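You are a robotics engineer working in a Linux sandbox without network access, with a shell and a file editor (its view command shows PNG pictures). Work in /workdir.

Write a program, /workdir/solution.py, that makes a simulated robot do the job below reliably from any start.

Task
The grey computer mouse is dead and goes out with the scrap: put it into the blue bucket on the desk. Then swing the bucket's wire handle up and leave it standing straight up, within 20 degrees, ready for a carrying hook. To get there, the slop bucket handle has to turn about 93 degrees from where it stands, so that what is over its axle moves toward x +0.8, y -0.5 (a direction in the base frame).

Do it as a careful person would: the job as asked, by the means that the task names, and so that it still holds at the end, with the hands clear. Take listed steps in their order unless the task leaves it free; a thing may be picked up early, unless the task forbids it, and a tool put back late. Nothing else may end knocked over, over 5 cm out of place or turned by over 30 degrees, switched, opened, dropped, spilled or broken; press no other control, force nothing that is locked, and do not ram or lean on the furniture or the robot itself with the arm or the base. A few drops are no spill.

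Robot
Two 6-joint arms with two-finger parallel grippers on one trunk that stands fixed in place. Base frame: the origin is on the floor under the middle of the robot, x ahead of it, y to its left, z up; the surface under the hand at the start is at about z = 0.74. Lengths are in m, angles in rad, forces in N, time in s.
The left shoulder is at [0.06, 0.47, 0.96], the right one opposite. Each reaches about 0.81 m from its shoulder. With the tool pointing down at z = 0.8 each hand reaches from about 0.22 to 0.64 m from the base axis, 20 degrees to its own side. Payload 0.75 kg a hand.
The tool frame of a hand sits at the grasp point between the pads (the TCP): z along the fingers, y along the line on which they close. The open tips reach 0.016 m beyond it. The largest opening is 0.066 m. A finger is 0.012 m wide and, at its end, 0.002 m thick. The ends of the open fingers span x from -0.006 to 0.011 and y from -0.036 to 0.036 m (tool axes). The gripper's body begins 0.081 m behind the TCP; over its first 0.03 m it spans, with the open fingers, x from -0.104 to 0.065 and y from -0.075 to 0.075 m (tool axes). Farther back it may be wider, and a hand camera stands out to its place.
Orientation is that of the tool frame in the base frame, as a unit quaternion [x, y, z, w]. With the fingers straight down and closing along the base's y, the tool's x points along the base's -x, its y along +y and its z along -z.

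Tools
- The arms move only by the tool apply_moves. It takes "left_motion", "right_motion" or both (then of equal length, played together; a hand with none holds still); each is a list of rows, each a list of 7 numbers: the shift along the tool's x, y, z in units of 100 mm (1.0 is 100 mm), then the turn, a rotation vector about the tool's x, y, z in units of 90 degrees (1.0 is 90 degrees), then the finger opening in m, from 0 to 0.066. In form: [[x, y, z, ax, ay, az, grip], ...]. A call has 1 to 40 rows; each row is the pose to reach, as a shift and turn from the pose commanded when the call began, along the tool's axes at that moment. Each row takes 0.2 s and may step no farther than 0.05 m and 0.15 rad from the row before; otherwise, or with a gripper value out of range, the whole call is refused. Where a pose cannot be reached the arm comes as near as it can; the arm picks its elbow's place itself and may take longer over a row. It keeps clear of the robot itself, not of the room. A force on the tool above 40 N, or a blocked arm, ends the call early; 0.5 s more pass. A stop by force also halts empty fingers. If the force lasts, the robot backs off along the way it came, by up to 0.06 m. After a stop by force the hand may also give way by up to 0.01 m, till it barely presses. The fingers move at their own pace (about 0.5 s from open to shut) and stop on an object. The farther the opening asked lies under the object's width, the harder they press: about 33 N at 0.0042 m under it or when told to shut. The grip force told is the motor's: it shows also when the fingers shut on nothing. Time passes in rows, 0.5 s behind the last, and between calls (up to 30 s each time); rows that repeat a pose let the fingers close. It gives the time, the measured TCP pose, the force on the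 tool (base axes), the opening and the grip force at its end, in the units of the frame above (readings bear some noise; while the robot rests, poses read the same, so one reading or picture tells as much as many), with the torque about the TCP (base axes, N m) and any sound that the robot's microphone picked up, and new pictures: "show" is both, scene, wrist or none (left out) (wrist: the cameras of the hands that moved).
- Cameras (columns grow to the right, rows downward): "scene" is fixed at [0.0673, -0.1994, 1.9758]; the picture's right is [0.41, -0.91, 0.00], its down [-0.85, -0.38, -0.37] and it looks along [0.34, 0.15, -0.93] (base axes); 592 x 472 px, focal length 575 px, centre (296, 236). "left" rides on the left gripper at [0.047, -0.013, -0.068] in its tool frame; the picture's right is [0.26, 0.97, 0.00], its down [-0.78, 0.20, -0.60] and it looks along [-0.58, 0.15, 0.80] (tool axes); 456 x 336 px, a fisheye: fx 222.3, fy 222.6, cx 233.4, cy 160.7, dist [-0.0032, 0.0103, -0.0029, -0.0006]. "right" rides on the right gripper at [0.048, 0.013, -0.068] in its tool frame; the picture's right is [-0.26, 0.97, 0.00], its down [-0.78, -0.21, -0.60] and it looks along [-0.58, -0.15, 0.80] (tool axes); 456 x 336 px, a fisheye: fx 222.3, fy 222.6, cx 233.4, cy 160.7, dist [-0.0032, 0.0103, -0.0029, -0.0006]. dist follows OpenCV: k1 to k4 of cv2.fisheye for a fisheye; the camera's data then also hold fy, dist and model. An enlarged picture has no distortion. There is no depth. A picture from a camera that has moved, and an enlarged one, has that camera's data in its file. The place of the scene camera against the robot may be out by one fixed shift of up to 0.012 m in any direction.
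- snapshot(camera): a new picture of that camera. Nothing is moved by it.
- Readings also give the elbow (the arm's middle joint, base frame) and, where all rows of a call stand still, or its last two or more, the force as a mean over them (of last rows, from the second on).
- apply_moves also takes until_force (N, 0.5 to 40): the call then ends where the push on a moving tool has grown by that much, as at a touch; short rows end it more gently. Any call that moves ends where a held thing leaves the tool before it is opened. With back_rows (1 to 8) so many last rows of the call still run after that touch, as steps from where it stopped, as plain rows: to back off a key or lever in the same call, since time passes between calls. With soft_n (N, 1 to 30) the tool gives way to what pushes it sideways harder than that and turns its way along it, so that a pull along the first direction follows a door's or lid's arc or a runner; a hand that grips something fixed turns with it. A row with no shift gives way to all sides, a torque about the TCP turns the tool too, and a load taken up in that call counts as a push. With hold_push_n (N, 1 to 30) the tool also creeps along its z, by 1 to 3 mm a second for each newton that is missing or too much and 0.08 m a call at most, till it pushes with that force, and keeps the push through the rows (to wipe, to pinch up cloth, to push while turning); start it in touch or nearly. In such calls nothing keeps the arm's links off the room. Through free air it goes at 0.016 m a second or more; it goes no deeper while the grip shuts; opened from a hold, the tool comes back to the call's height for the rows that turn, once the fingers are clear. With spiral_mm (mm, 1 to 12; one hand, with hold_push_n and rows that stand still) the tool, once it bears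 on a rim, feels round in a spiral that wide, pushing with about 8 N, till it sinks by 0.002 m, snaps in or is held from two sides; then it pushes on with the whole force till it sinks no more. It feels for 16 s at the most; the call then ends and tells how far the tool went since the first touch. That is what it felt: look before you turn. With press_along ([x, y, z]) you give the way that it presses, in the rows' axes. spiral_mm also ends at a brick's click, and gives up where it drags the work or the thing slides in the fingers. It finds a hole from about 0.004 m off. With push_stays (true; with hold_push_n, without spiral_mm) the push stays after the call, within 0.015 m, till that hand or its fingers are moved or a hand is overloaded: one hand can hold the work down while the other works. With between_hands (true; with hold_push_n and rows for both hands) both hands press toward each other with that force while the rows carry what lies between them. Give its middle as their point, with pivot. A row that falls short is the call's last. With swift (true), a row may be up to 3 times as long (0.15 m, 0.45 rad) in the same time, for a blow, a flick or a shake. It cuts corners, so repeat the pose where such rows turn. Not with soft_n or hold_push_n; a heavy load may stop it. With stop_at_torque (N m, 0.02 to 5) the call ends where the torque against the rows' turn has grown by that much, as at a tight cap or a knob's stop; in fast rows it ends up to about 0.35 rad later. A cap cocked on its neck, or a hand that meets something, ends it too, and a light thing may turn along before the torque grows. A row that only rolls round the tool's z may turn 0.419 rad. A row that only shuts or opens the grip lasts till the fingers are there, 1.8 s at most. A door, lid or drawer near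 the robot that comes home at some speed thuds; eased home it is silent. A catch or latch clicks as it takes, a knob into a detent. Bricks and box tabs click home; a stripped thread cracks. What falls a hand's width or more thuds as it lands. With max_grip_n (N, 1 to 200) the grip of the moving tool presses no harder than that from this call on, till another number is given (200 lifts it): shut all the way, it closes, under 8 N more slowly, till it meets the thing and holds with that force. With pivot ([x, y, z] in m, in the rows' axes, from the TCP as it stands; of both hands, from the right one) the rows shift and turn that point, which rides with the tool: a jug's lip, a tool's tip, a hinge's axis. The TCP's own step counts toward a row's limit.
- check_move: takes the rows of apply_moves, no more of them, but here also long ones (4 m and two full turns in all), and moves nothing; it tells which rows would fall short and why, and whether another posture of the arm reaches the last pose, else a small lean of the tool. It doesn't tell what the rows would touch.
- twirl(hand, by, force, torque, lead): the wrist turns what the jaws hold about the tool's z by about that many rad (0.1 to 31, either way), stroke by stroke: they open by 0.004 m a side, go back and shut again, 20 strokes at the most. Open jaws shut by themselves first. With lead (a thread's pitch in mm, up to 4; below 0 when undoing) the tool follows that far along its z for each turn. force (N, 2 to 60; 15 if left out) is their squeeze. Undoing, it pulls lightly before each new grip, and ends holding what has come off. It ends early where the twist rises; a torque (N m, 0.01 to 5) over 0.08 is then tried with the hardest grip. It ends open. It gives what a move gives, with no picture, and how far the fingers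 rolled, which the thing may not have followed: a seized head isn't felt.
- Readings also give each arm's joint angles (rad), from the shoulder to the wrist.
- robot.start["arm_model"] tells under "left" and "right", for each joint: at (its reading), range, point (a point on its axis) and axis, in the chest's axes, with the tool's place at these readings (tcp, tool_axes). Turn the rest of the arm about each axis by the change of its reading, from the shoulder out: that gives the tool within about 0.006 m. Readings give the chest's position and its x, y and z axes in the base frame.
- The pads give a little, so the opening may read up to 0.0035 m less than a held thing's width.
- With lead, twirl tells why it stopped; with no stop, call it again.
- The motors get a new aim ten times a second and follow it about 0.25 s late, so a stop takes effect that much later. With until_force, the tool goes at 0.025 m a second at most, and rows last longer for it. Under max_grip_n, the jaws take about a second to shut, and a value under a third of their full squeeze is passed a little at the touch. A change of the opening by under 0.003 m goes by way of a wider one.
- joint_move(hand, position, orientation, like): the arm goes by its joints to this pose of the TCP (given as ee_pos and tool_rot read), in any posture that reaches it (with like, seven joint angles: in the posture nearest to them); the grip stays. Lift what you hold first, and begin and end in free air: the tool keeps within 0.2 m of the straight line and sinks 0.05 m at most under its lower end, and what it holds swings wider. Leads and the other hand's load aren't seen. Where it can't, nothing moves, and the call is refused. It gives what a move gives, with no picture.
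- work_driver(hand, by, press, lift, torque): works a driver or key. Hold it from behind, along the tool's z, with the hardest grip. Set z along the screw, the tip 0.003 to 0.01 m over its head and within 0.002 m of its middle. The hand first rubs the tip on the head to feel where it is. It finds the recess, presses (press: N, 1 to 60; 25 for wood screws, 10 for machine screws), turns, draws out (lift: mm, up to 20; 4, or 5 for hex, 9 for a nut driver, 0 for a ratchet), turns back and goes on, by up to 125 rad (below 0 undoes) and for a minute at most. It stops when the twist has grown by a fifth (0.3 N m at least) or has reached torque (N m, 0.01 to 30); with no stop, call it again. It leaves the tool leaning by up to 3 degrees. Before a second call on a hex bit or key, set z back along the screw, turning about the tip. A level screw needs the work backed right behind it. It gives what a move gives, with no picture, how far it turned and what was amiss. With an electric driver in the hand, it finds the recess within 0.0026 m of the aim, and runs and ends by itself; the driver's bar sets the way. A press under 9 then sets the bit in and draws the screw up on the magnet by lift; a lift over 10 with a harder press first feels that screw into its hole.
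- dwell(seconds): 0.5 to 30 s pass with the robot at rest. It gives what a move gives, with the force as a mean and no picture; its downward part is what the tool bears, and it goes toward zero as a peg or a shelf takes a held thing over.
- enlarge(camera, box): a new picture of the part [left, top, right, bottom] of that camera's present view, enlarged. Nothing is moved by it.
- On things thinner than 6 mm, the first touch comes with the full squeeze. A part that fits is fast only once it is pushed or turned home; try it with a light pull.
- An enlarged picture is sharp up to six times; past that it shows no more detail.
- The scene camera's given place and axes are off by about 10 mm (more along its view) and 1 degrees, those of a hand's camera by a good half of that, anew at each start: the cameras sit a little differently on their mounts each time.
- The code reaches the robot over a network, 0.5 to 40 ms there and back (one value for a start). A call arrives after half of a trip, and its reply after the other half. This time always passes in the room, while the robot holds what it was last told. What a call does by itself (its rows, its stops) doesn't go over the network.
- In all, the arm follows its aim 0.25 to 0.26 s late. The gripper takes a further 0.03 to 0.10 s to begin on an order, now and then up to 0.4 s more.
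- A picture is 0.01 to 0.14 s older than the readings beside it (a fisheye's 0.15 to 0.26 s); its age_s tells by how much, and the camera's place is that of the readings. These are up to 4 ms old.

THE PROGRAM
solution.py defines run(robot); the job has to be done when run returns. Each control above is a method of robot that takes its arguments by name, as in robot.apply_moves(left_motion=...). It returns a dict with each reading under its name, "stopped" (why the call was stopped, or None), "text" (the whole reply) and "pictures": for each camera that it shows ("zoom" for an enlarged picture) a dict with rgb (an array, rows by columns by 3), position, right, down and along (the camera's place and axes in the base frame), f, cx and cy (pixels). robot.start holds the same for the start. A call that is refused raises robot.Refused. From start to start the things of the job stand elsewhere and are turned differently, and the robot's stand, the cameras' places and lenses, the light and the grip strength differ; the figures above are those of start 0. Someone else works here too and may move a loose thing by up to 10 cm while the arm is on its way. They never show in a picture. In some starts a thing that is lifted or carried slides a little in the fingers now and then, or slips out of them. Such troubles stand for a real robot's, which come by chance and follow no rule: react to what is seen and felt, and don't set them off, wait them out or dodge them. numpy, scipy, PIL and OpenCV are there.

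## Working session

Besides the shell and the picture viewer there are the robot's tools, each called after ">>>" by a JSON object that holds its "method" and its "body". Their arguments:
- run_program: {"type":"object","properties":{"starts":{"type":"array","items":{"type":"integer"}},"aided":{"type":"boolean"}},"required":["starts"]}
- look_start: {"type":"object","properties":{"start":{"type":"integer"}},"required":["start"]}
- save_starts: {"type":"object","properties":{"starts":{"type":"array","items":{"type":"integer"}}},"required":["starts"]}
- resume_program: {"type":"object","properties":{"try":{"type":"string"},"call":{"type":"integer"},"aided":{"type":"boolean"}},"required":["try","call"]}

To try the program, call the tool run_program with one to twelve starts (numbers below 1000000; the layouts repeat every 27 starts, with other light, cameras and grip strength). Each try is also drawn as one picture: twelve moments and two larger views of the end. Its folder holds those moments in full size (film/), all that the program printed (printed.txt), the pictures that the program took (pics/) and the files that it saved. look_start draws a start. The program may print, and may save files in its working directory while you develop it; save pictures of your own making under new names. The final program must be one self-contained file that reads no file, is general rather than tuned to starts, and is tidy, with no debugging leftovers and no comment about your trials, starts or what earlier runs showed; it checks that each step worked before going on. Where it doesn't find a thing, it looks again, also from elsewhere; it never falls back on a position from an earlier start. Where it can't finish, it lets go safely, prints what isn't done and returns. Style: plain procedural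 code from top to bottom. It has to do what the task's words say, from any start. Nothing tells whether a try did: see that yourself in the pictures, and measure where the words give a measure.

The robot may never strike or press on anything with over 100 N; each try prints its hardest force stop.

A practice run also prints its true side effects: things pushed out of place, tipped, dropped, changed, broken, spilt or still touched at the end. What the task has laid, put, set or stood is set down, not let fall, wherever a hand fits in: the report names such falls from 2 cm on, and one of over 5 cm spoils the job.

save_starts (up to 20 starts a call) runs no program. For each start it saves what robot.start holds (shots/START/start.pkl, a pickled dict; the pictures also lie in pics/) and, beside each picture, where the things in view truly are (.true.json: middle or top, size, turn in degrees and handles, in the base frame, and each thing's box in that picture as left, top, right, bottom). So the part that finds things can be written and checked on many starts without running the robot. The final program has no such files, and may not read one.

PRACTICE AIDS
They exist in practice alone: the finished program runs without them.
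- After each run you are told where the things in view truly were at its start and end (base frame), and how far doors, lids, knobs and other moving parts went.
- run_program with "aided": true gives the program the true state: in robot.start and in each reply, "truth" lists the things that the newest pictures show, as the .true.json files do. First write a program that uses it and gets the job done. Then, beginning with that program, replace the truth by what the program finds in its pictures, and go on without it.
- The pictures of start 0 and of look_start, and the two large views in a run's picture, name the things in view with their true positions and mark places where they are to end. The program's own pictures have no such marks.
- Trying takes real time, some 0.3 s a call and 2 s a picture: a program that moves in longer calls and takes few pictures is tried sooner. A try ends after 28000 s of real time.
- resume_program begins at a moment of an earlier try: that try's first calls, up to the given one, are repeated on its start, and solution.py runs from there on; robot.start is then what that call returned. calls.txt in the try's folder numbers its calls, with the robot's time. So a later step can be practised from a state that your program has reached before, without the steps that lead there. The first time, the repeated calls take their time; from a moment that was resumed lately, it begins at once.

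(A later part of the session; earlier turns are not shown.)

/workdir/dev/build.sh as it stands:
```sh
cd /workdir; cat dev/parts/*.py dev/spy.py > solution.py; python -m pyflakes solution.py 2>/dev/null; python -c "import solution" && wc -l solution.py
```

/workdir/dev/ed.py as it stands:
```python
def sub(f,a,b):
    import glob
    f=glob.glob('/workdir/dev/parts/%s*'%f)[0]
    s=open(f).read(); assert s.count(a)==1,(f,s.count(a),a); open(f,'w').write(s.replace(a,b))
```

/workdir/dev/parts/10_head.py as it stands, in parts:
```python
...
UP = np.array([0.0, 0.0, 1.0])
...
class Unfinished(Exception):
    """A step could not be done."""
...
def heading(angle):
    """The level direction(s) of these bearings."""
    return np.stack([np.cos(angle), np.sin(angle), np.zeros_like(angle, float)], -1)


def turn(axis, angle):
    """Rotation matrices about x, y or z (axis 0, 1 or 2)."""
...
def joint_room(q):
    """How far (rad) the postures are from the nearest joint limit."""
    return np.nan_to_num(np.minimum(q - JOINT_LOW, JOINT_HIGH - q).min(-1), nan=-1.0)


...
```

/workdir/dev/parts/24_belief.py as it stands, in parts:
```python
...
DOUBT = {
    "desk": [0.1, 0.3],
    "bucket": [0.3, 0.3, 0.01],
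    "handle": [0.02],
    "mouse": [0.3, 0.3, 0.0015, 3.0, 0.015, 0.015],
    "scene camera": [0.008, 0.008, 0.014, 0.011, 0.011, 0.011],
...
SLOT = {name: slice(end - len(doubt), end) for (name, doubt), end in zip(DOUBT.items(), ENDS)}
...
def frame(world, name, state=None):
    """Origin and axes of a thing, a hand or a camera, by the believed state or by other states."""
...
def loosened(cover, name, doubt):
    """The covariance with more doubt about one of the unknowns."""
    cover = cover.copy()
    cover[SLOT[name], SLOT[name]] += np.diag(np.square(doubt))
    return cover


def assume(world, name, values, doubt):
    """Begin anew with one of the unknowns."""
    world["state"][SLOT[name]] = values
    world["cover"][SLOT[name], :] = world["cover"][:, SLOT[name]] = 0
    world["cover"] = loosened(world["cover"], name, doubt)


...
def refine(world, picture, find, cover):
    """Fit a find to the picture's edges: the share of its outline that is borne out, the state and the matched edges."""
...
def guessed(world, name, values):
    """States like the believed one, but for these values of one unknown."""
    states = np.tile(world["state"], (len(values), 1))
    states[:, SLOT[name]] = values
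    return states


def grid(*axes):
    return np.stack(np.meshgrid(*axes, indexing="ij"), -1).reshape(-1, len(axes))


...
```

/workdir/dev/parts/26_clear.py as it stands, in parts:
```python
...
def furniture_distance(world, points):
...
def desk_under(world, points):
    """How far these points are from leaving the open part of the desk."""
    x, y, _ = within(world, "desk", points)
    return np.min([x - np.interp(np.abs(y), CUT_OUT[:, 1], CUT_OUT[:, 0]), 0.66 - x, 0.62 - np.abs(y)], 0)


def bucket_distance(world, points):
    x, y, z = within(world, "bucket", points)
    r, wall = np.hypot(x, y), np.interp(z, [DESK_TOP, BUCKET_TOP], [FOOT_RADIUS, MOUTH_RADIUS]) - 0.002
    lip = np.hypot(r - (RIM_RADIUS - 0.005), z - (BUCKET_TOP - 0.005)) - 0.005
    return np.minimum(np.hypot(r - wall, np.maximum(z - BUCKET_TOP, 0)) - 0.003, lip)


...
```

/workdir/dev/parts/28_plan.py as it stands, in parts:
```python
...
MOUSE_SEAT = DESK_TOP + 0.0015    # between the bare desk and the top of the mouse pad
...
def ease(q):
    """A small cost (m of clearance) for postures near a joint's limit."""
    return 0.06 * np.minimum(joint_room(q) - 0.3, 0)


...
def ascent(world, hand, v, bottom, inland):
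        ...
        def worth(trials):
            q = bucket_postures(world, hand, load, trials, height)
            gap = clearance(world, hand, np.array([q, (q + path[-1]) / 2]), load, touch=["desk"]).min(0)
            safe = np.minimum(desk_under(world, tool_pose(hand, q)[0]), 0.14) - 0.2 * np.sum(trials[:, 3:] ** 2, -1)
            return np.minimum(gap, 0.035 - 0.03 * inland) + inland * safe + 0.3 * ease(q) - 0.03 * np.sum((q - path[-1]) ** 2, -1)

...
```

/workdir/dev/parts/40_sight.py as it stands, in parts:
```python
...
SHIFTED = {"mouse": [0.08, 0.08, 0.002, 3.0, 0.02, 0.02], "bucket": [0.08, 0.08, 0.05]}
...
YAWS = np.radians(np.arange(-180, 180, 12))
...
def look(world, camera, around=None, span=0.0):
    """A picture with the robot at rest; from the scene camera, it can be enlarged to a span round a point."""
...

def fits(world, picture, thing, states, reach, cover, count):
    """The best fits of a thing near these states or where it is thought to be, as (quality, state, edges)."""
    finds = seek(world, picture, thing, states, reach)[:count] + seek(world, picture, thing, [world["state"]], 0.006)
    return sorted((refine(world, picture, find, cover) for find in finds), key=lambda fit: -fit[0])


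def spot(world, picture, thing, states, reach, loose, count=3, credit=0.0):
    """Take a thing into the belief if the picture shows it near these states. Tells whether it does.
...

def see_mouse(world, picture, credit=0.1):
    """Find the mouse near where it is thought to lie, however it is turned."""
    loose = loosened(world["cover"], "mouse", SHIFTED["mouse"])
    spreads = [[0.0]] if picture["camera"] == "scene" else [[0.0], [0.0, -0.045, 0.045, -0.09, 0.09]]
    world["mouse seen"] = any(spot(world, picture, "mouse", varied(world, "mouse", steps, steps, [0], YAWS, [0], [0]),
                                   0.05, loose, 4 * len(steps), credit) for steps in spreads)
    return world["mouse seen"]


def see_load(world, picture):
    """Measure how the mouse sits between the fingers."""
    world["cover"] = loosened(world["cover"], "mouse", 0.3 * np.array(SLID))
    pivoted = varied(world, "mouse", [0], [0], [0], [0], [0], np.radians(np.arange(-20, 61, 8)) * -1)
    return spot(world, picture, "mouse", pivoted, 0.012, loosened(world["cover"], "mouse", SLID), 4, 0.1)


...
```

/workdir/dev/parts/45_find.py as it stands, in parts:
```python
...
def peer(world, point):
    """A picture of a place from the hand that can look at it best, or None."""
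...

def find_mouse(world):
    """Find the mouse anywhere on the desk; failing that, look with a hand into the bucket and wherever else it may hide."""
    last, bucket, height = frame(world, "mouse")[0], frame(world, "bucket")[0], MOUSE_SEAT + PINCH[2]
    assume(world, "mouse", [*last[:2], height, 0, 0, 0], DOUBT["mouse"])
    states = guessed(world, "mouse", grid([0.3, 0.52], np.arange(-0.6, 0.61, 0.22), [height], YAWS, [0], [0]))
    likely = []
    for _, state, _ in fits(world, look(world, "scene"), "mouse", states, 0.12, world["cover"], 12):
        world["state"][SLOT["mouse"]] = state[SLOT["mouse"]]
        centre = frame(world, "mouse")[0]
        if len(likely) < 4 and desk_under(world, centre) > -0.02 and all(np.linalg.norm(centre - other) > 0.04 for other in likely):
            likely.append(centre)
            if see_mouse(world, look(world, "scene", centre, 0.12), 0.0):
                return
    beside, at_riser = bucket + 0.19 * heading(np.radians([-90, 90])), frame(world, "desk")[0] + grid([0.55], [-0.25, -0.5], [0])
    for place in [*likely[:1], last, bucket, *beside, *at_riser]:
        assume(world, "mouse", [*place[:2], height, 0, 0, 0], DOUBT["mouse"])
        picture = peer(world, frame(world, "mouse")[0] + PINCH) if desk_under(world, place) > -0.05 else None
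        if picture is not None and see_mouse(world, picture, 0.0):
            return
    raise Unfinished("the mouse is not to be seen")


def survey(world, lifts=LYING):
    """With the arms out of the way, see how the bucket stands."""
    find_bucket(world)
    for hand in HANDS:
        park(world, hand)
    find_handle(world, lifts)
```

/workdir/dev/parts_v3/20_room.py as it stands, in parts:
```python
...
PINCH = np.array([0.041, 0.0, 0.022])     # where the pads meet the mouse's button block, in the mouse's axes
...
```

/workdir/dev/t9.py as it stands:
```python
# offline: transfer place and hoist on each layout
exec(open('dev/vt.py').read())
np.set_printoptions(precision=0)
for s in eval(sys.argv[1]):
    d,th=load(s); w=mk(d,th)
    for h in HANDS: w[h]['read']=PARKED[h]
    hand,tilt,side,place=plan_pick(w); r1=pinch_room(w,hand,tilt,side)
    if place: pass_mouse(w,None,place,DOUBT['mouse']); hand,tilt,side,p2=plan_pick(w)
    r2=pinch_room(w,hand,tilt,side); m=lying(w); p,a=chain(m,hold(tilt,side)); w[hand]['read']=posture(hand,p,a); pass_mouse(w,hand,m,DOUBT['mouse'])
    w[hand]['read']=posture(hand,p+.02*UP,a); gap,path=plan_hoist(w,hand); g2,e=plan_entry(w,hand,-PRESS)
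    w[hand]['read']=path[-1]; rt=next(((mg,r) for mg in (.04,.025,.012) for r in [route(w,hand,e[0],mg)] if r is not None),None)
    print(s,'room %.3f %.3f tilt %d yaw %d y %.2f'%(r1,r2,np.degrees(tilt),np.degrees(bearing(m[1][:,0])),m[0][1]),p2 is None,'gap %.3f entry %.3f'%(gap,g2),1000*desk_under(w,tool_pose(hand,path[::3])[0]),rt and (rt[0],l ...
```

```bash
cd /workdir; python - <<'E'
exec(open('dev/ed.py').read())
sub('28','''    """A small cost (m of clearance) for postures near a joint's limit."""
    return 0.06 * np.minimum(joint_room(q) - 0.3, 0)
''','''    """A cost (m of clearance) for postures near a joint's limit, or so stretched that friction reads as a great force."""
    return 0.06 * np.minimum(joint_room(q) - 0.3, 0) - 0.4 * np.minimum(q[..., 2] - 0.9, 0) ** 2
''')
sub('28','''0.14) - 0.2 * np.sum(trials[:, 3:] ** 2, -1)
''','''0.13) - 0.2 * np.sum(trials[:, 3:] ** 2, -1) + 2 * ease(q)
''')
sub('40','''    return sorted((refine(world, picture, find, cover) for find in finds), key=lambda fit: -fit[0])
''','''    found = (refine(world, picture, find, cover) for find in finds)
    return sorted((fit for fit in found if thing != "mouse" or may_lie(world, fit[1])), key=lambda fit: -fit[0])
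''')
sub('40','''def fits(world, picture''','''def may_lie(world, state):
    """Tells whether the mouse can be where this state has it."""
    middle = frame(world, "mouse", state)[0] + 0.02 * UP
    return desk_under(world, middle) > -0.02 and min(furniture_distance(world, middle), bucket_distance(world, middle)) > 0.01


def fits(world, picture''')
f='dev/parts/40_sight.py'; s=open(f).read(); a=s.index('def see_mouse'); b=s.index('def see_load')
s=s[:a]+'''def mouse_states(world, steps):
    """States with the mouse turned every way about its middle, and that shifted by these steps."""
    v = grid(steps, steps, [0], YAWS)
    pinches = frame(world, "mouse")[0] + v[:, :3] + turn(2, v[:, 3]) @ PINCH
    return guessed(world, "mouse", np.column_stack([pinches, v[:, 3], np.zeros((len(v), 2))]))


def see_mouse(world, picture, credit=0.1):
    """Find the mouse near where it is thought to lie, however it is turned."""
    loose = loosened(world["cover"], "mouse", SHIFTED["mouse"])
    spreads = [[0.0]] if picture["camera"] == "scene" else [[0.0], [0.0, -0.045, 0.045, -0.09, 0.09]]
    world["mouse seen"] = any(spot(world, picture, "mouse", mouse_states(world, steps), 0.05, loose, 4 * len(steps), credit)
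                              for steps in spreads)
    return world["mouse seen"]


'''+s[b:]
open(f,'w').write(s)
f='dev/parts/45_find.py'; s=open(f).read(); a=s.index('def find_mouse'); b=s.index('def survey')
s=s[:a]+'''def expect_mouse(world, place):
    assume(world, "mouse", [*(place * [1, 1, 0] + MOUSE_SEAT * UP + PINCH), 0, 0, 0], DOUBT["mouse"])
    return frame(world, "mouse")[0] + 0.02 * UP


def find_mouse(world):
    """Search the desk for the mouse, part by part; failing that, look with a hand into the bucket and wherever else it may hide."""
    last, bucket = frame(world, "mouse")[0], frame(world, "bucket")[0]
    parts = frame(world, "desk")[0] + grid([0.45], np.arange(-0.5, 0.51, 0.2), [0.0])
    parts = sorted(parts, key=lambda place: np.linalg.norm(place - last))
    for place in parts:
        picture = look(world, "scene", expect_mouse(world, place), 0.22)
        for quality, state, _ in fits(world, picture, "mouse", mouse_states(world, [0.0, -0.12, 0.12]), 0.07, world["cover"], 12)[:1]:
            world["state"][SLOT["mouse"]] = state[SLOT["mouse"]]
            if quality > 0.3 and see_mouse(world, look(world, "scene", frame(world, "mouse")[0], 0.12), 0.0):
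                return
    for place in [last, bucket, *(bucket + 0.19 * heading(np.radians([-90, 90]))), *parts]:
        middle = expect_mouse(world, place)
        picture = peer(world, middle) if may_lie(world, world["state"]) else None
        if picture is not None and see_mouse(world, picture, 0.0):
            return
    raise Unfinished("the mouse is not to be seen")


'''+s[b:]
open(f,'w').write(s)
E
sed -i "s/,flush=True)/,'q2 %.2f %.2f'%(path[:,2].min(),e[:,2].min()),flush=True)/" dev/t9.py
export OMP_NUM_THREADS=1 OPENBLAS_NUM_THREADS=1; (python dev/t9.py "range(27)" > /tmp/a.txt 2>&1 &  python dev/t4.py "range(27)" > /tmp/b.txt 2>&1; wait); cat /tmp/a.txt /tmp/b.txt | cut -c1-170
```

```text
0 room 0.034 0.026 tilt 40 yaw 154 y -0.13 True gap 0.023 entry 0.020 [ 70.  96. 108. 125. 128. 133.] (0.04, 12, 102) q2 0.83 0.89
1 room 0.017 0.033 tilt 40 yaw 138 y -0.12 True gap 0.024 entry 0.020 [ 72. 113. 130. 131. 132. 134.] (0.04, 8, 139) q2 0.86 1.06
2 room 0.021 0.027 tilt 40 yaw 112 y -0.19 True gap 0.034 entry 0.020 [ 99. 130. 130. 130. 129. 131.] (0.04, 12, 108) q2 0.86 1.18
3 room 0.023 0.032 tilt 36 yaw 128 y -0.13 True gap 0.044 entry 0.020 [ 99. 133. 133. 134. 130. 133.] (0.04, 14, 135) q2 0.89 1.39
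4 room 0.016 0.033 tilt 35 yaw 129 y -0.12 True gap 0.042 entry 0.020 [ 94. 132. 134. 136. 134. 131.] (0.04, 12, 134) q2 0.88 1.32
5 room 0.034 0.026 tilt 34 yaw 139 y -0.17 True gap 0.025 entry 0.020 [ 73. 129. 131. 130. 130. 129.] (0.04, 10, 76) q2 0.84 1.07
6 room 0.012 0.026 tilt 39 yaw 136 y -0.16 True gap 0.024 entry 0.020 [ 80. 127. 131. 127. 129. 130.] (0.04, 10, 133) q2 0.85 0.95
7 room 0.022 0.029 tilt 40 yaw 138 y -0.13 True gap 0.025 entry 0.020 [ 93. 131. 130. 132. 135. 130.] (0.04, 12, 110) q2 0.89 1.33
8 room 0.014 0.034 tilt 11 yaw 112 y -0.06 True gap 0.067 entry 0.020 [107. 130. 131. 130. 133. 130.] (0.04, 17, 135) q2 0.88 1.46
9 room 0.034 0.030 tilt 40 yaw 145 y -0.13 True gap 0.024 entry 0.020 [ 81. 132. 131. 130. 129. 130.] (0.04, 13, 96) q2 0.85 1.26
10 room 0.029 0.034 tilt 21 yaw 120 y -0.07 True gap 0.051 entry 0.020 [103. 132. 132. 135. 133. 132.] (0.04, 20, 135) q2 0.93 1.61
11 room 0.018 0.026 tilt 40 yaw 147 y -0.14 True gap 0.024 entry 0.020 [ 64.  86.  94.  90. 119. 129.] (0.04, 9, 89) q2 0.85 0.89
12 room 0.034 0.034 tilt -28 yaw -28 y 0.04 True gap 0.038 entry 0.020 [121. 139. 139. 146. 155. 158.] (0.04, 27, 98) q2 1.15 1.81
13 room 0.025 0.032 tilt 40 yaw 145 y -0.12 True gap 0.025 entry 0.020 [ 67. 103. 130. 129. 130. 132.] (0.04, 8, 125) q2 0.85 1.04
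14 room 0.034 0.034 tilt 10 yaw 116 y -0.06 True gap 0.051 entry 0.020 [103. 132. 136. 138. 134. 131.] (0.04, 21, 134) q2 0.89 1.59
15 room 0.034 0.033 tilt 40 yaw 147 y -0.10 True gap 0.025 entry 0.020 [ 87. 130. 137. 133. 133. 137.] (0.04, 9, 138) q2 0.88 1.11
16 room 0.034 0.031 tilt 40 yaw 142 y -0.13 True gap 0.024 entry 0.020 [ 81. 120. 134. 130. 132. 133.] (0.04, 8, 141) q2 0.85 0.93
17 room 0.022 0.025 tilt 40 yaw 141 y -0.15 True gap 0.024 entry 0.020 [ 87. 117. 126. 119. 130. 134.] (0.04, 8, 142) q2 0.85 0.95
18 room 0.014 0.024 tilt 40 yaw 142 y -0.16 True gap 0.024 entry 0.020 [ 67.  95. 117.  95. 111. 130.] (0.04, 11, 138) q2 0.82 0.88
19 room 0.034 0.029 tilt 39 yaw 132 y -0.17 True gap 0.030 entry 0.020 [ 77. 131. 133. 130. 130. 132.] (0.04, 14, 97) q2 0.86 1.27
20 room 0.034 0.033 tilt 40 yaw 141 y -0.12 True gap 0.024 entry 0.020 [ 87. 130. 138. 134. 130. 130.] (0.04, 9, 133) q2 0.87 1.16
21 room 0.014 0.014 tilt 44 yaw 130 y -0.19 True gap 0.021 entry 0.020 [100. 118. 129. 129. 131. 133.] (0.04, 11, 100) q2 0.84 1.19
22 room 0.034 0.021 tilt 40 yaw 140 y -0.18 True gap 0.023 entry 0.020 [ 56.  86.  93.  85.  90. 126.] (0.04, 9, 96) q2 0.84 1.02
23 room 0.034 0.029 tilt 40 yaw 145 y -0.13 True gap 0.024 entry 0.020 [ 77. 119. 131. 127. 134. 131.] (0.04, 9, 135) q2 0.86 0.91
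24 room 0.012 0.034 tilt 19 yaw 113 y -0.11 True gap 0.063 entry 0.020 [123. 131. 131. 130. 133. 138.] (0.04, 17, 122) q2 0.86 1.43
25 room 0.034 0.016 tilt 43 yaw 133 y -0.20 True gap 0.023 entry 0.018 [ 42.  66.  69.  61.  72. 106.] (0.04, 11, 95) q2 0.82 0.84
26 room 0.013 0.034 tilt 16 yaw 90 y -0.08 True gap 0.071 entry 0.020 [104. 132. 132. 132. 132. 129.] (0.04, 23, 126) q2 0.87 1.68
0 dir 148 0.025 left [  7  36  13   0 -45   8   1] 4.3s  20
1 dir -74 0.017 right [-13  33   0  -4 -57 -37  12] 2.4s  20
2 dir 104 0.026 left [  0  31 -10 180 -46   0 178] 3.4s [ 30  42  48  53  59  67  76  86  98 102 105] 20
3 dir 63 0.026 left [ 12  28   6  -3 -43  15 -12] 2.6s [ 30  42  49  54  60  67  76  86  98 102 105] 20
4 dir 178 0.026 left [  1  35  11  -1 -39   2   2] 3.7s [ 30  42  48  54  60  67  76  86  98 102 105] 20
5 dir 86 0.027 left [  3  32  -6 179 -37   6 178] 3.1s [ 30  42  49  54  60  67  76  86  98 102 105] 20
6 dir -59 0.024 right [-13  27  -7   1 -47 -35   8] 2.0s  20
7 dir 22 0.011 left [13 44 57 -6 -3  8  3] 2.5s  20
8 dir -9 -0.023 left [64 34 53 -4  2 21  1] 1.4s [ -5   2  12  23  34  44  55  68  82  95 105] 20
9 dir -108 0.024 left [ -6  36 -42 179 -16 -22 182] 2.4s [ 30  42  49  54  60  67  76  86  98 102 105] 20
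10 dir 90 0.027 left [  5  31  -3 180 -34   1 179] 2.5s [ 30  42  49  54  60  67  76  86  98 102 105] 20
11 dir -157 0.027 left [ -7  31   0   0 -35 -13   1] 3.3s  20
12 dir 95 0.027 left [  5  30   8 182 -27   2 180] 2.7s [ 1 10 13 24 38 55] 11
13 dir 49 0.026 left [ 11  30  21   0 -34  18 -10] 2.1s  20
14 dir -51 0.005 left [-26  46 -48 184  -3 -26 181] 1.5s [ -6   1  11  23  33  43  55  68  81  95 105] 20
15 dir 173 0.026 left [  3  33  10  -1 -41   1   2] 3.9s [ 30  42  49  54  60  67  76  86  98 102 105] 20
16 dir -45 0.020 right [-13  23 -35   1 -45 -50   5] 1.8s  20
17 dir -154 0.027 left [ -6  33  -1   0 -33 -14   1] 3.1s  20
18 dir -114 0.024 left [-11  38 -36 183 -24 -23 185] 2.7s  20
19 dir 104 0.026 left [ -1  34 -11 181 -41  -3 178] 3.2s [ 30  42  49  54  60  67  76  86  98 102 105] 20
20 dir -108 0.025 left [ -9  35 -38 178 -24 -23 182] 2.4s [ 30  42  48  53  59  67  76  86  98 102 105] 20
21 dir 136 0.024 left [  7  44   4  -1 -43   8   1] 3.7s  20
22 dir 43 0.023 left [ 12  39  39   3 -38  28  -4] 1.9s  20
23 dir 134 0.024 left [ -3  47  -2 180 -44  -2 180] 3.2s  20
24 dir -110 0.027 left [-12  32 -10   1 -23  -6   1] 2.3s [ -5   2  11  23  33  44  55  68  82  95 105] 20
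25 dir -178 0.027 left [ -4  30   5  -1 -48 -11   2] 2.8s  20
26 dir 0 -0.000 left [45 27 46 -3  0  8 -1] 1.5s [ -5   2  11  23  33  43  55  68  81  95 105] 20
```

```bash
cd /workdir && bash dev/build.sh; grep -h plan_lift runs/018_start8/trace.txt runs/019_start14/trace.txt runs/019_start26/trace.txt runs/019_start7/trace.txt
```

```text
1718 solution.py
   plan_lift -0.017 right [-59   2 -41 181] 1.5s
   plan_lift 0.006 left [-26  41 -49 183] 1.7s
   plan_lift -0.000 left [45 27 46 -4] 2.0s
   plan_lift 0.011 left [ 13  42  56 -10] 2.7s
```

>>> {"method": "run_program", "body": {"starts": [8,41,16,9,52,24], "aided": true}}

```text
start 8: the program ran to its end; ended at 182 s after 124 calls; force stops 0; side effects: none; picture: runs/023_start8/film.png
truly, at the start (base frame, m): grey mouse middle [0.553, -0.202, 0.762], turned -118.0 degrees; slop bucket middle [0.483, 0.277, 0.872], turned 81.0 degrees; slop bucket handle middle [0.614, 0.255, 0.978], turned to 93.0 degrees (shut 93.0, open -93.0); microphone middle [0.396, -0.52, 1.338], turned to 0.0 degrees (shut 0.0, open 80.0); grey headphones middle [0.52, -0.485, 1.121], turned -90.0 degrees; white memory card middle [0.29, 0.61, 0.759], turned -90.0 degrees; green memory card middle [0.27, 0.61, 0.759], turned -90.0 degrees; black memory card middle [0.25, 0.61, 0.759], turned -90.0 degrees; computer music button middle [0.376, 0.669, 0.788], slid to -0.0 (shut 0.0, open 0.003); inkjet scanner output flap middle [0.573, -0.302, 1.446], turned to -0.0 degrees (shut 0.0, open 62.0); inkjet scanner power button middle [0.619, -0.407, 1.442], slid to -0.0 (shut 0.0, open 0.003); blue memory card middle [0.21, 0.61, 0.759], turned -90.0 degrees; memory card rack middle [0.25, 0.61, 0.747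], turned -90.0 degrees; channel one fader middle [0.492, -0.655, 0.802], slid to -0.0 (shut 0.0, open 0.055); computer backup button middle [0.376, 0.711, 0.788], slid to -0.0 (shut 0.0, open 0.003)
truly, at the end (base frame, m): grey mouse middle [0.49, 0.282, 0.763], turned 57.0 degrees; slop bucket middle [0.473, 0.288, 0.872], turned 76.0 degrees; slop bucket handle middle [0.476, 0.287, 1.118], turned to 1.4 degrees (shut 93.0, open -93.0); grey headphones middle [0.52, -0.485, 1.121], turned -90.0 degrees; microphone middle [0.396, -0.52, 1.338], turned to 0.0 degrees (shut 0.0, open 80.0); black memory card middle [0.25, 0.61, 0.759], turned -90.0 degrees; green memory card middle [0.27, 0.61, 0.759], turned -90.0 degrees; white memory card middle [0.29, 0.61, 0.759], turned -90.0 degrees; channel one fader middle [0.492, -0.655, 0.802], slid to -0.0 (shut 0.0, open 0.055); memory card rack middle [0.25, 0.61, 0.747], turned -90.0 degrees; channel two fader middle [0.492, -0.685, 0.802], slid to -0.0 (shut 0.0, open 0.055); channel three fader middle [0.508, -0.715, 0.805], slid to 0.017 (shut 0.0, open 0.055); channel one pan knob middle [0.58, -0.655, 0.822], turned to 120.0 degrees (shut 0.0, open 240.0)
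truly, parts that move: slop bucket handle turns from 93 (shut) to -93 (open) degrees: 93 at the start, 1.4 to 93 on the way, 1.4 at the end; microphone turns from 0 (shut) to 80 (open) degrees: 0 at the start, 0 to 0 on the way, 0 at the end; computer music button slides from 0 (shut) to 3 (open) mm: -0 at the start, -0 to -0 on the way, -0 at the end; inkjet scanner output flap turns from 0 (shut) to 62 (open) degrees: -0 at the start, -0 to -0 on the way, -0 at the end; inkjet scanner power button slides from 0 (shut) to 3 (open) mm: -0 at the start, -0 to -0 on the way, -0 at the end; channel one fader slides from 0 (shut) to 55 (open) mm: -0 at the start, -0 to -0 on the way, -0 at the end; computer backup button slides from 0 (shut) to 3 (open) mm: -0 at the start, -0 to -0 on the way, -0 at the end; computer write button slides from 0 (shut) to 3 (open) mm: -0 at the start, -0 to -0 on the way, -0 at the end
The mouse lies in the bucket and the handle stands upright.

start 41: the program ran to its end; ended at 230 s after 161 calls; force stops 0; side effects: none; picture: runs/023_start41/film.png
truly, at the start (base frame, m): grey mouse middle [0.486, -0.202, 0.762], turned -118.0 degrees; slop bucket middle [0.441, 0.266, 0.872], turned 39.0 degrees; slop bucket handle middle [0.524, 0.163, 0.978], turned to 93.0 degrees (shut 93.0, open -93.0); grey headphones middle [0.52, -0.485, 1.121], turned -90.0 degrees; red memory card middle [0.23, 0.61, 0.759], turned -90.0 degrees; inkjet scanner output flap middle [0.573, -0.302, 1.446], turned to -0.0 degrees (shut 0.0, open 62.0); blue memory card middle [0.21, 0.61, 0.759], turned -90.0 degrees; memory card rack middle [0.25, 0.61, 0.747], turned -90.0 degrees; microphone boom middle [0.534, -0.7,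 1.456], turned to 0.0 degrees (shut 0.0, open 70.0); channel one fader middle [0.492, -0.655, 0.802], slid to -0.0 (shut 0.0, open 0.055)
truly, at the end (base frame, m): grey mouse middle [0.451, 0.291, 0.763], turned 90.0 degrees; slop bucket middle [0.441, 0.271, 0.872], turned 39.0 degrees; slop bucket handle middle [0.443, 0.269, 1.118], turned to 1.2 degrees (shut 93.0, open -93.0); grey headphones middle [0.52, -0.485, 1.121], turned -90.0 degrees; memory card rack middle [0.25, 0.61, 0.747], turned -90.0 degrees; channel one fader middle [0.492, -0.655, 0.802], slid to -0.0 (shut 0.0, open 0.055)
truly, parts that move: slop bucket handle turns from 93 (shut) to -93 (open) degrees: 93 at the start, 1.2 to 93 on the way, 1.2 at the end; inkjet scanner output flap turns from 0 (shut) to 62 (open) degrees: -0 at the start, -0 to -0 on the way, -0 at the end; microphone boom turns from 0 (shut) to 70 (open) degrees: 0 at the start, 0 to 0 on the way, 0 at the end; channel one fader slides from 0 (shut) to 55 (open) mm: -0 at the start, -0 to -0 on the way, -0 at the end; channel two fader slides from 0 (shut) to 55 (open) mm: -0 at the start, -0 to -0 on the way, -0 at the end; channel one pan knob turns from 0 (shut) to 240 (open) degrees: 120 at the start, 120 to 120 on the way, 120 at the end; curved monitor power switch turns from 0 (shut) to 24 (open) degrees: 24 at the start, 24 to 24 on the way, 24 at the end; channel three fader slides from 0 (shut) to 55 (open) mm: 17 at the start, 17 to 17 on the way, 17 at the end
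The mouse lies in the bucket and the handle stands upright.

start 16: the program ran to its end; ended at 179 s after 128 calls; force stops 0; side effects: none; picture: runs/023_start16/film.png
truly, at the start (base frame, m): grey mouse middle [0.51, -0.335, 0.762], turned -118.0 degrees; slop bucket middle [0.474, 0.119, 0.872], turned 45.0 degrees; slop bucket handle middle [0.567, 0.025, 0.978], turned to 93.0 degrees (shut 93.0, open -93.0); grey headphones middle [0.52, -0.635, 1.121], turned -90.0 degrees; computer music button middle [0.376, 0.519, 0.788], slid to -0.0 (shut 0.0, open 0.003); computer backup button middle [0.376, 0.561, 0.788], slid to -0.0 (shut 0.0, open 0.003); computer write button middle [0.376, 0.603, 0.788], slid to -0.0 (shut 0.0, open 0.003); blue memory card middle [0.21, 0.46, 0.759], turned -90.0 degrees; memory card rack middle [0.25, 0.46, 0.747], turned -90.0 degrees; computer power button middle [0.376, 0.645, 0.788], slid to -0.0 (shut 0.0, open 0.003); computer middle [0.45, 0.56, 0.785], turned -90.0 degrees
truly, at the end (base frame, m): grey mouse middle [0.501, 0.128, 0.763], turned 122.0 degrees; slop bucket middle [0.478, 0.114, 0.872], turned 47.0 degrees; slop bucket handle middle [0.478, 0.114, 1.118], turned to 0.4 degrees (shut 93.0, open -93.0); grey headphones middle [0.52, -0.635, 1.121], turned -90.0 degrees; computer middle [0.45, 0.56, 0.785], turned -90.0 degrees; mouse mat middle [0.443, -0.233, 0.741], turned 180.0 degrees
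truly, parts that move: slop bucket handle turns from 93 (shut) to -93 (open) degrees: 93 at the start, 0.4 to 93 on the way, 0.4 at the end; computer music button slides from 0 (shut) to 3 (open) mm: -0 at the start, -0 to -0 on the way, -0 at the end; computer backup button slides from 0 (shut) to 3 (open) mm: -0 at the start, -0 to -0 on the way, -0 at the end; computer write button slides from 0 (shut) to 3 (open) mm: -0 at the start, -0 to -0 on the way, -0 at the end; computer power button slides from 0 (shut) to 3 (open) mm: -0 at the start, -0 to -0 on the way, -0 at the end; curved monitor power switch turns from 0 (shut) to 24 (open) degrees: 24 at the start, 24 to 24 on the way, 24 at the end
The mouse lies in the bucket and the handle stands upright.

start 9: the program ran to its end; ended at 162 s after 105 calls; force stops 0; side effects: none; picture: runs/023_start9/film.png
truly, at the start (base frame, m): grey mouse middle [0.51, -0.33, 0.762], turned -118.0 degrees; slop bucket middle [0.433, 0.125, 0.872], turned -18.0 degrees; slop bucket handle middle [0.392, -0.001, 0.978], turned to 93.0 degrees (shut 93.0, open -93.0); grey headphones middle [0.52, -0.585, 1.121], turned -90.0 degrees; computer music button middle [0.376, 0.569, 0.788], slid to -0.0 (shut 0.0, open 0.003); computer backup button middle [0.376, 0.611, 0.788], slid to -0.0 (shut 0.0, open 0.003); red memory card middle [0.23, 0.51, 0.759], turned -90.0 degrees; blue memory card middle [0.21, 0.51, 0.759], turned -90.0 degrees; memory card rack middle [0.25, 0.51, 0.747], turned -90.0 degrees; computer write button middle [0.376, 0.653, 0.788], slid to -0.0 (shut 0.0, open 0.003); computer middle [0.45, 0.61, 0.785], turned -90.0 degrees
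truly, at the end (base frame, m): grey mouse middle [0.468, 0.147, 0.763], turned 105.0 degrees; slop bucket middle [0.433, 0.125, 0.872], turned -18.0 degrees; slop bucket handle middle [0.392, -0.001, 0.978], turned to 93.0 degrees (shut 93.0, open -93.0); grey headphones middle [0.52, -0.585, 1.121], turned -90.0 degrees; microphone middle [0.396, -0.62, 1.338], turned to 0.0 degrees (shut 0.0, open 80.0); blue memory card middle [0.21, 0.51, 0.759], turned -90.0 degrees; red memory card middle [0.23, 0.51, 0.759], turned -90.0 degrees; black memory card middle [0.25, 0.51, 0.759], turned -90.0 degrees; green memory card middle [0.27, 0.51, 0.759], turned -90.0 degrees; white memory card middle [0.29, 0.51, 0.759], turned -90.0 degrees; memory card rack middle [0.25, 0.51, 0.747], turned -90.0 degrees; mouse mat middle [0.443, -0.228, 0.741], turned 180.0 degrees; computer middle [0.45, 0.61, 0.785], turned -90.0 degrees
truly, parts that move: slop bucket handle turns from 93 (shut) to -93 (open) degrees: 93 at the start, 93 to 93 on the way, 93 at the end; computer music button slides from 0 (shut) to 3 (open) mm: -0 at the start, -0 to -0 on the way, -0 at the end; computer backup button slides from 0 (shut) to 3 (open) mm: -0 at the start, -0 to -0 on the way, -0 at the end; computer write button slides from 0 (shut) to 3 (open) mm: -0 at the start, -0 to -0 on the way, -0 at the end; channel two fader slides from 0 (shut) to 55 (open) mm: -0 at the start, -0 to -0 on the way, -0 at the end; microphone turns from 0 (shut) to 80 (open) degrees: 0 at the start, 0 to 0 on the way, 0 at the end; curved monitor power switch turns from 0 (shut) to 24 (open) degrees: 24 at the start, 24 to 24 on the way, 24 at the end
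Not done: stand the handle up (the bucket's handle is not to be seen).

start 52: the program ran to its end; ended at 213 s after 152 calls; force stops 0; side effects: none; picture: runs/023_start52/film.png
truly, at the start (base frame, m): grey mouse middle [0.479, -0.402, 0.762], turned -118.0 degrees; slop bucket middle [0.459, 0.029, 0.872], turned -88.0 degrees; slop bucket handle middle [0.326, 0.025, 0.978], turned to 93.0 degrees (shut 93.0, open -93.0); grey headphones middle [0.52, -0.685, 1.121], turned -90.0 degrees; computer music button middle [0.376, 0.469, 0.788], slid to -0.0 (shut 0.0, open 0.003); computer backup button middle [0.376, 0.511, 0.788], slid to -0.0 (shut 0.0, open 0.003); computer write button middle [0.376, 0.553, 0.788], slid to -0.0 (shut 0.0, open 0.003); inkjet scanner output flap middle [0.573, -0.502, 1.446], turned to -0.0 degrees (shut 0.0, open 62.0); computer power button middle [0.376, 0.595, 0.788], slid to -0.0 (shut 0.0, open 0.003); white memory card middle [0.29, 0.41, 0.759], turned -90.0 degrees; green memory card middle [0.27, 0.41, 0.759], turned -90.0 degrees; red memory card middle [0.23, 0.41, 0.759], turned -90.0 degrees; blue memory card middle [0.21, 0.41, 0.759], turned -90.0 degrees; computer middle [0.45, 0.51, 0.785], turned -90.0 degrees; memory card rack middle [0.25, 0.41, 0.747], turned -90.0 degrees
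truly, at the end (base frame, m): grey mouse middle [0.506, 0.124, 0.763], turned 83.0 degrees; slop bucket middle [0.481, 0.124, 0.872], turned -74.0 degrees; slop bucket handle middle [0.476, 0.123, 1.118], turned to 2.2 degrees (shut 93.0, open -93.0); grey headphones middle [0.52, -0.685, 1.121], turned -90.0 degrees; computer power button middle [0.376, 0.595, 0.788], slid to -0.0 (shut 0.0, open 0.003); mouse mat middle [0.412, -0.3, 0.741], turned 180.0 degrees; red memory card middle [0.23, 0.41, 0.759], turned -90.0 degrees; blue memory card middle [0.21, 0.41, 0.759], turned -90.0 degrees; green memory card middle [0.27, 0.41, 0.759], turned -90.0 degrees; white memory card middle [0.29, 0.41, 0.759], turned -90.0 degrees; microphone middle [0.396, -0.72, 1.338], turned to 0.0 degrees (shut 0.0, open 80.0); memory card rack middle [0.25, 0.41, 0.747], turned -90.0 degrees; computer middle [0.45, 0.51, 0.785], turned -90.0 degrees
truly, parts that move: slop bucket handle turns from 93 (shut) to -93 (open) degrees: 93 at the start, 2.2 to 93 on the way, 2.2 at the end; computer music button slides from 0 (shut) to 3 (open) mm: -0 at the start, -0 to -0 on the way, -0 at the end; computer backup button slides from 0 (shut) to 3 (open) mm: -0 at the start, -0 to -0 on the way, -0 at the end; computer write button slides from 0 (shut) to 3 (open) mm: -0 at the start, -0 to -0 on the way, -0 at the end; inkjet scanner output flap turns from 0 (shut) to 62 (open) degrees: -0 at the start, -0 to -0 on the way, -0 at the end; computer power button slides from 0 (shut) to 3 (open) mm: -0 at the start, -0 to -0 on the way, -0 at the end; microphone turns from 0 (shut) to 80 (open) degrees: 0 at the start, 0 to 0 on the way, 0 at the end
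The mouse lies in the bucket and the handle stands upright.

start 24: the program ran to its end; ended at 224 s after 155 calls; force stops 0; side effects: none; picture: runs/023_start24/film.png
truly, at the start (base frame, m): grey mouse middle [0.555, -0.202, 0.762], turned -118.0 degrees; slop bucket middle [0.483, 0.268, 0.872], turned -20.0 degrees; slop bucket handle middle [0.438, 0.143, 0.978], turned to 93.0 degrees (shut 93.0, open -93.0); microphone middle [0.396, -0.52, 1.338], turned to 0.0 degrees (shut 0.0, open 80.0); grey headphones middle [0.52, -0.485, 1.121], turned -90.0 degrees; white memory card middle [0.29, 0.61, 0.759], turned -90.0 degrees; black memory card middle [0.25, 0.61, 0.759], turned -90.0 degrees; inkjet scanner output flap middle [0.573, -0.302, 1.446], turned to -0.0 degrees (shut 0.0, open 62.0); blue memory card middle [0.21, 0.61, 0.759], turned -90.0 degrees; memory card rack middle [0.25, 0.61, 0.747], turned -90.0 degrees
truly, at the end (base frame, m): grey mouse middle [0.51, 0.286, 0.763], turned 99.0 degrees; slop bucket middle [0.483, 0.268, 0.872], turned -20.0 degrees; slop bucket handle middle [0.481, 0.263, 1.118], turned to 2.5 degrees (shut 93.0, open -93.0); grey headphones middle [0.52, -0.485, 1.121], turned -90.0 degrees; microphone middle [0.396, -0.52, 1.338], turned to 0.0 degrees (shut 0.0, open 80.0); blue memory card middle [0.21, 0.61, 0.759], turned -90.0 degrees; black memory card middle [0.25, 0.61, 0.759], turned -90.0 degrees; green memory card middle [0.27, 0.61, 0.759], turned -90.0 degrees; white memory card middle [0.29, 0.61, 0.759], turned -90.0 degrees; memory card rack middle [0.25, 0.61, 0.747], turned -90.0 degrees; computer music button middle [0.376, 0.669, 0.788], slid to -0.0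 (shut 0.0, open 0.003); channel one pan knob middle [0.58, -0.655, 0.822], turned to 120.0 degrees (shut 0.0, open 240.0)
truly, parts that move: slop bucket handle turns from 93 (shut) to -93 (open) degrees: 93 at the start, 2.5 to 93 on the way, 2.5 at the end; microphone turns from 0 (shut) to 80 (open) degrees: 0 at the start, 0 to 0 on the way, 0 at the end; inkjet scanner output flap turns from 0 (shut) to 62 (open) degrees: -0 at the start, -0 to -0 on the way, -0 at the end; computer music button slides from 0 (shut) to 3 (open) mm: -0 at the start, -0 to -0 on the way, -0 at the end; curved monitor power switch turns from 0 (shut) to 24 (open) degrees: 24 at the start, 24 to 24 on the way, 24 at the end; channel one pan knob turns from 0 (shut) to 240 (open) degrees: 120 at the start, 120 to 120 on the way, 120 at the end
The mouse lies in the bucket and the handle stands upright.
```

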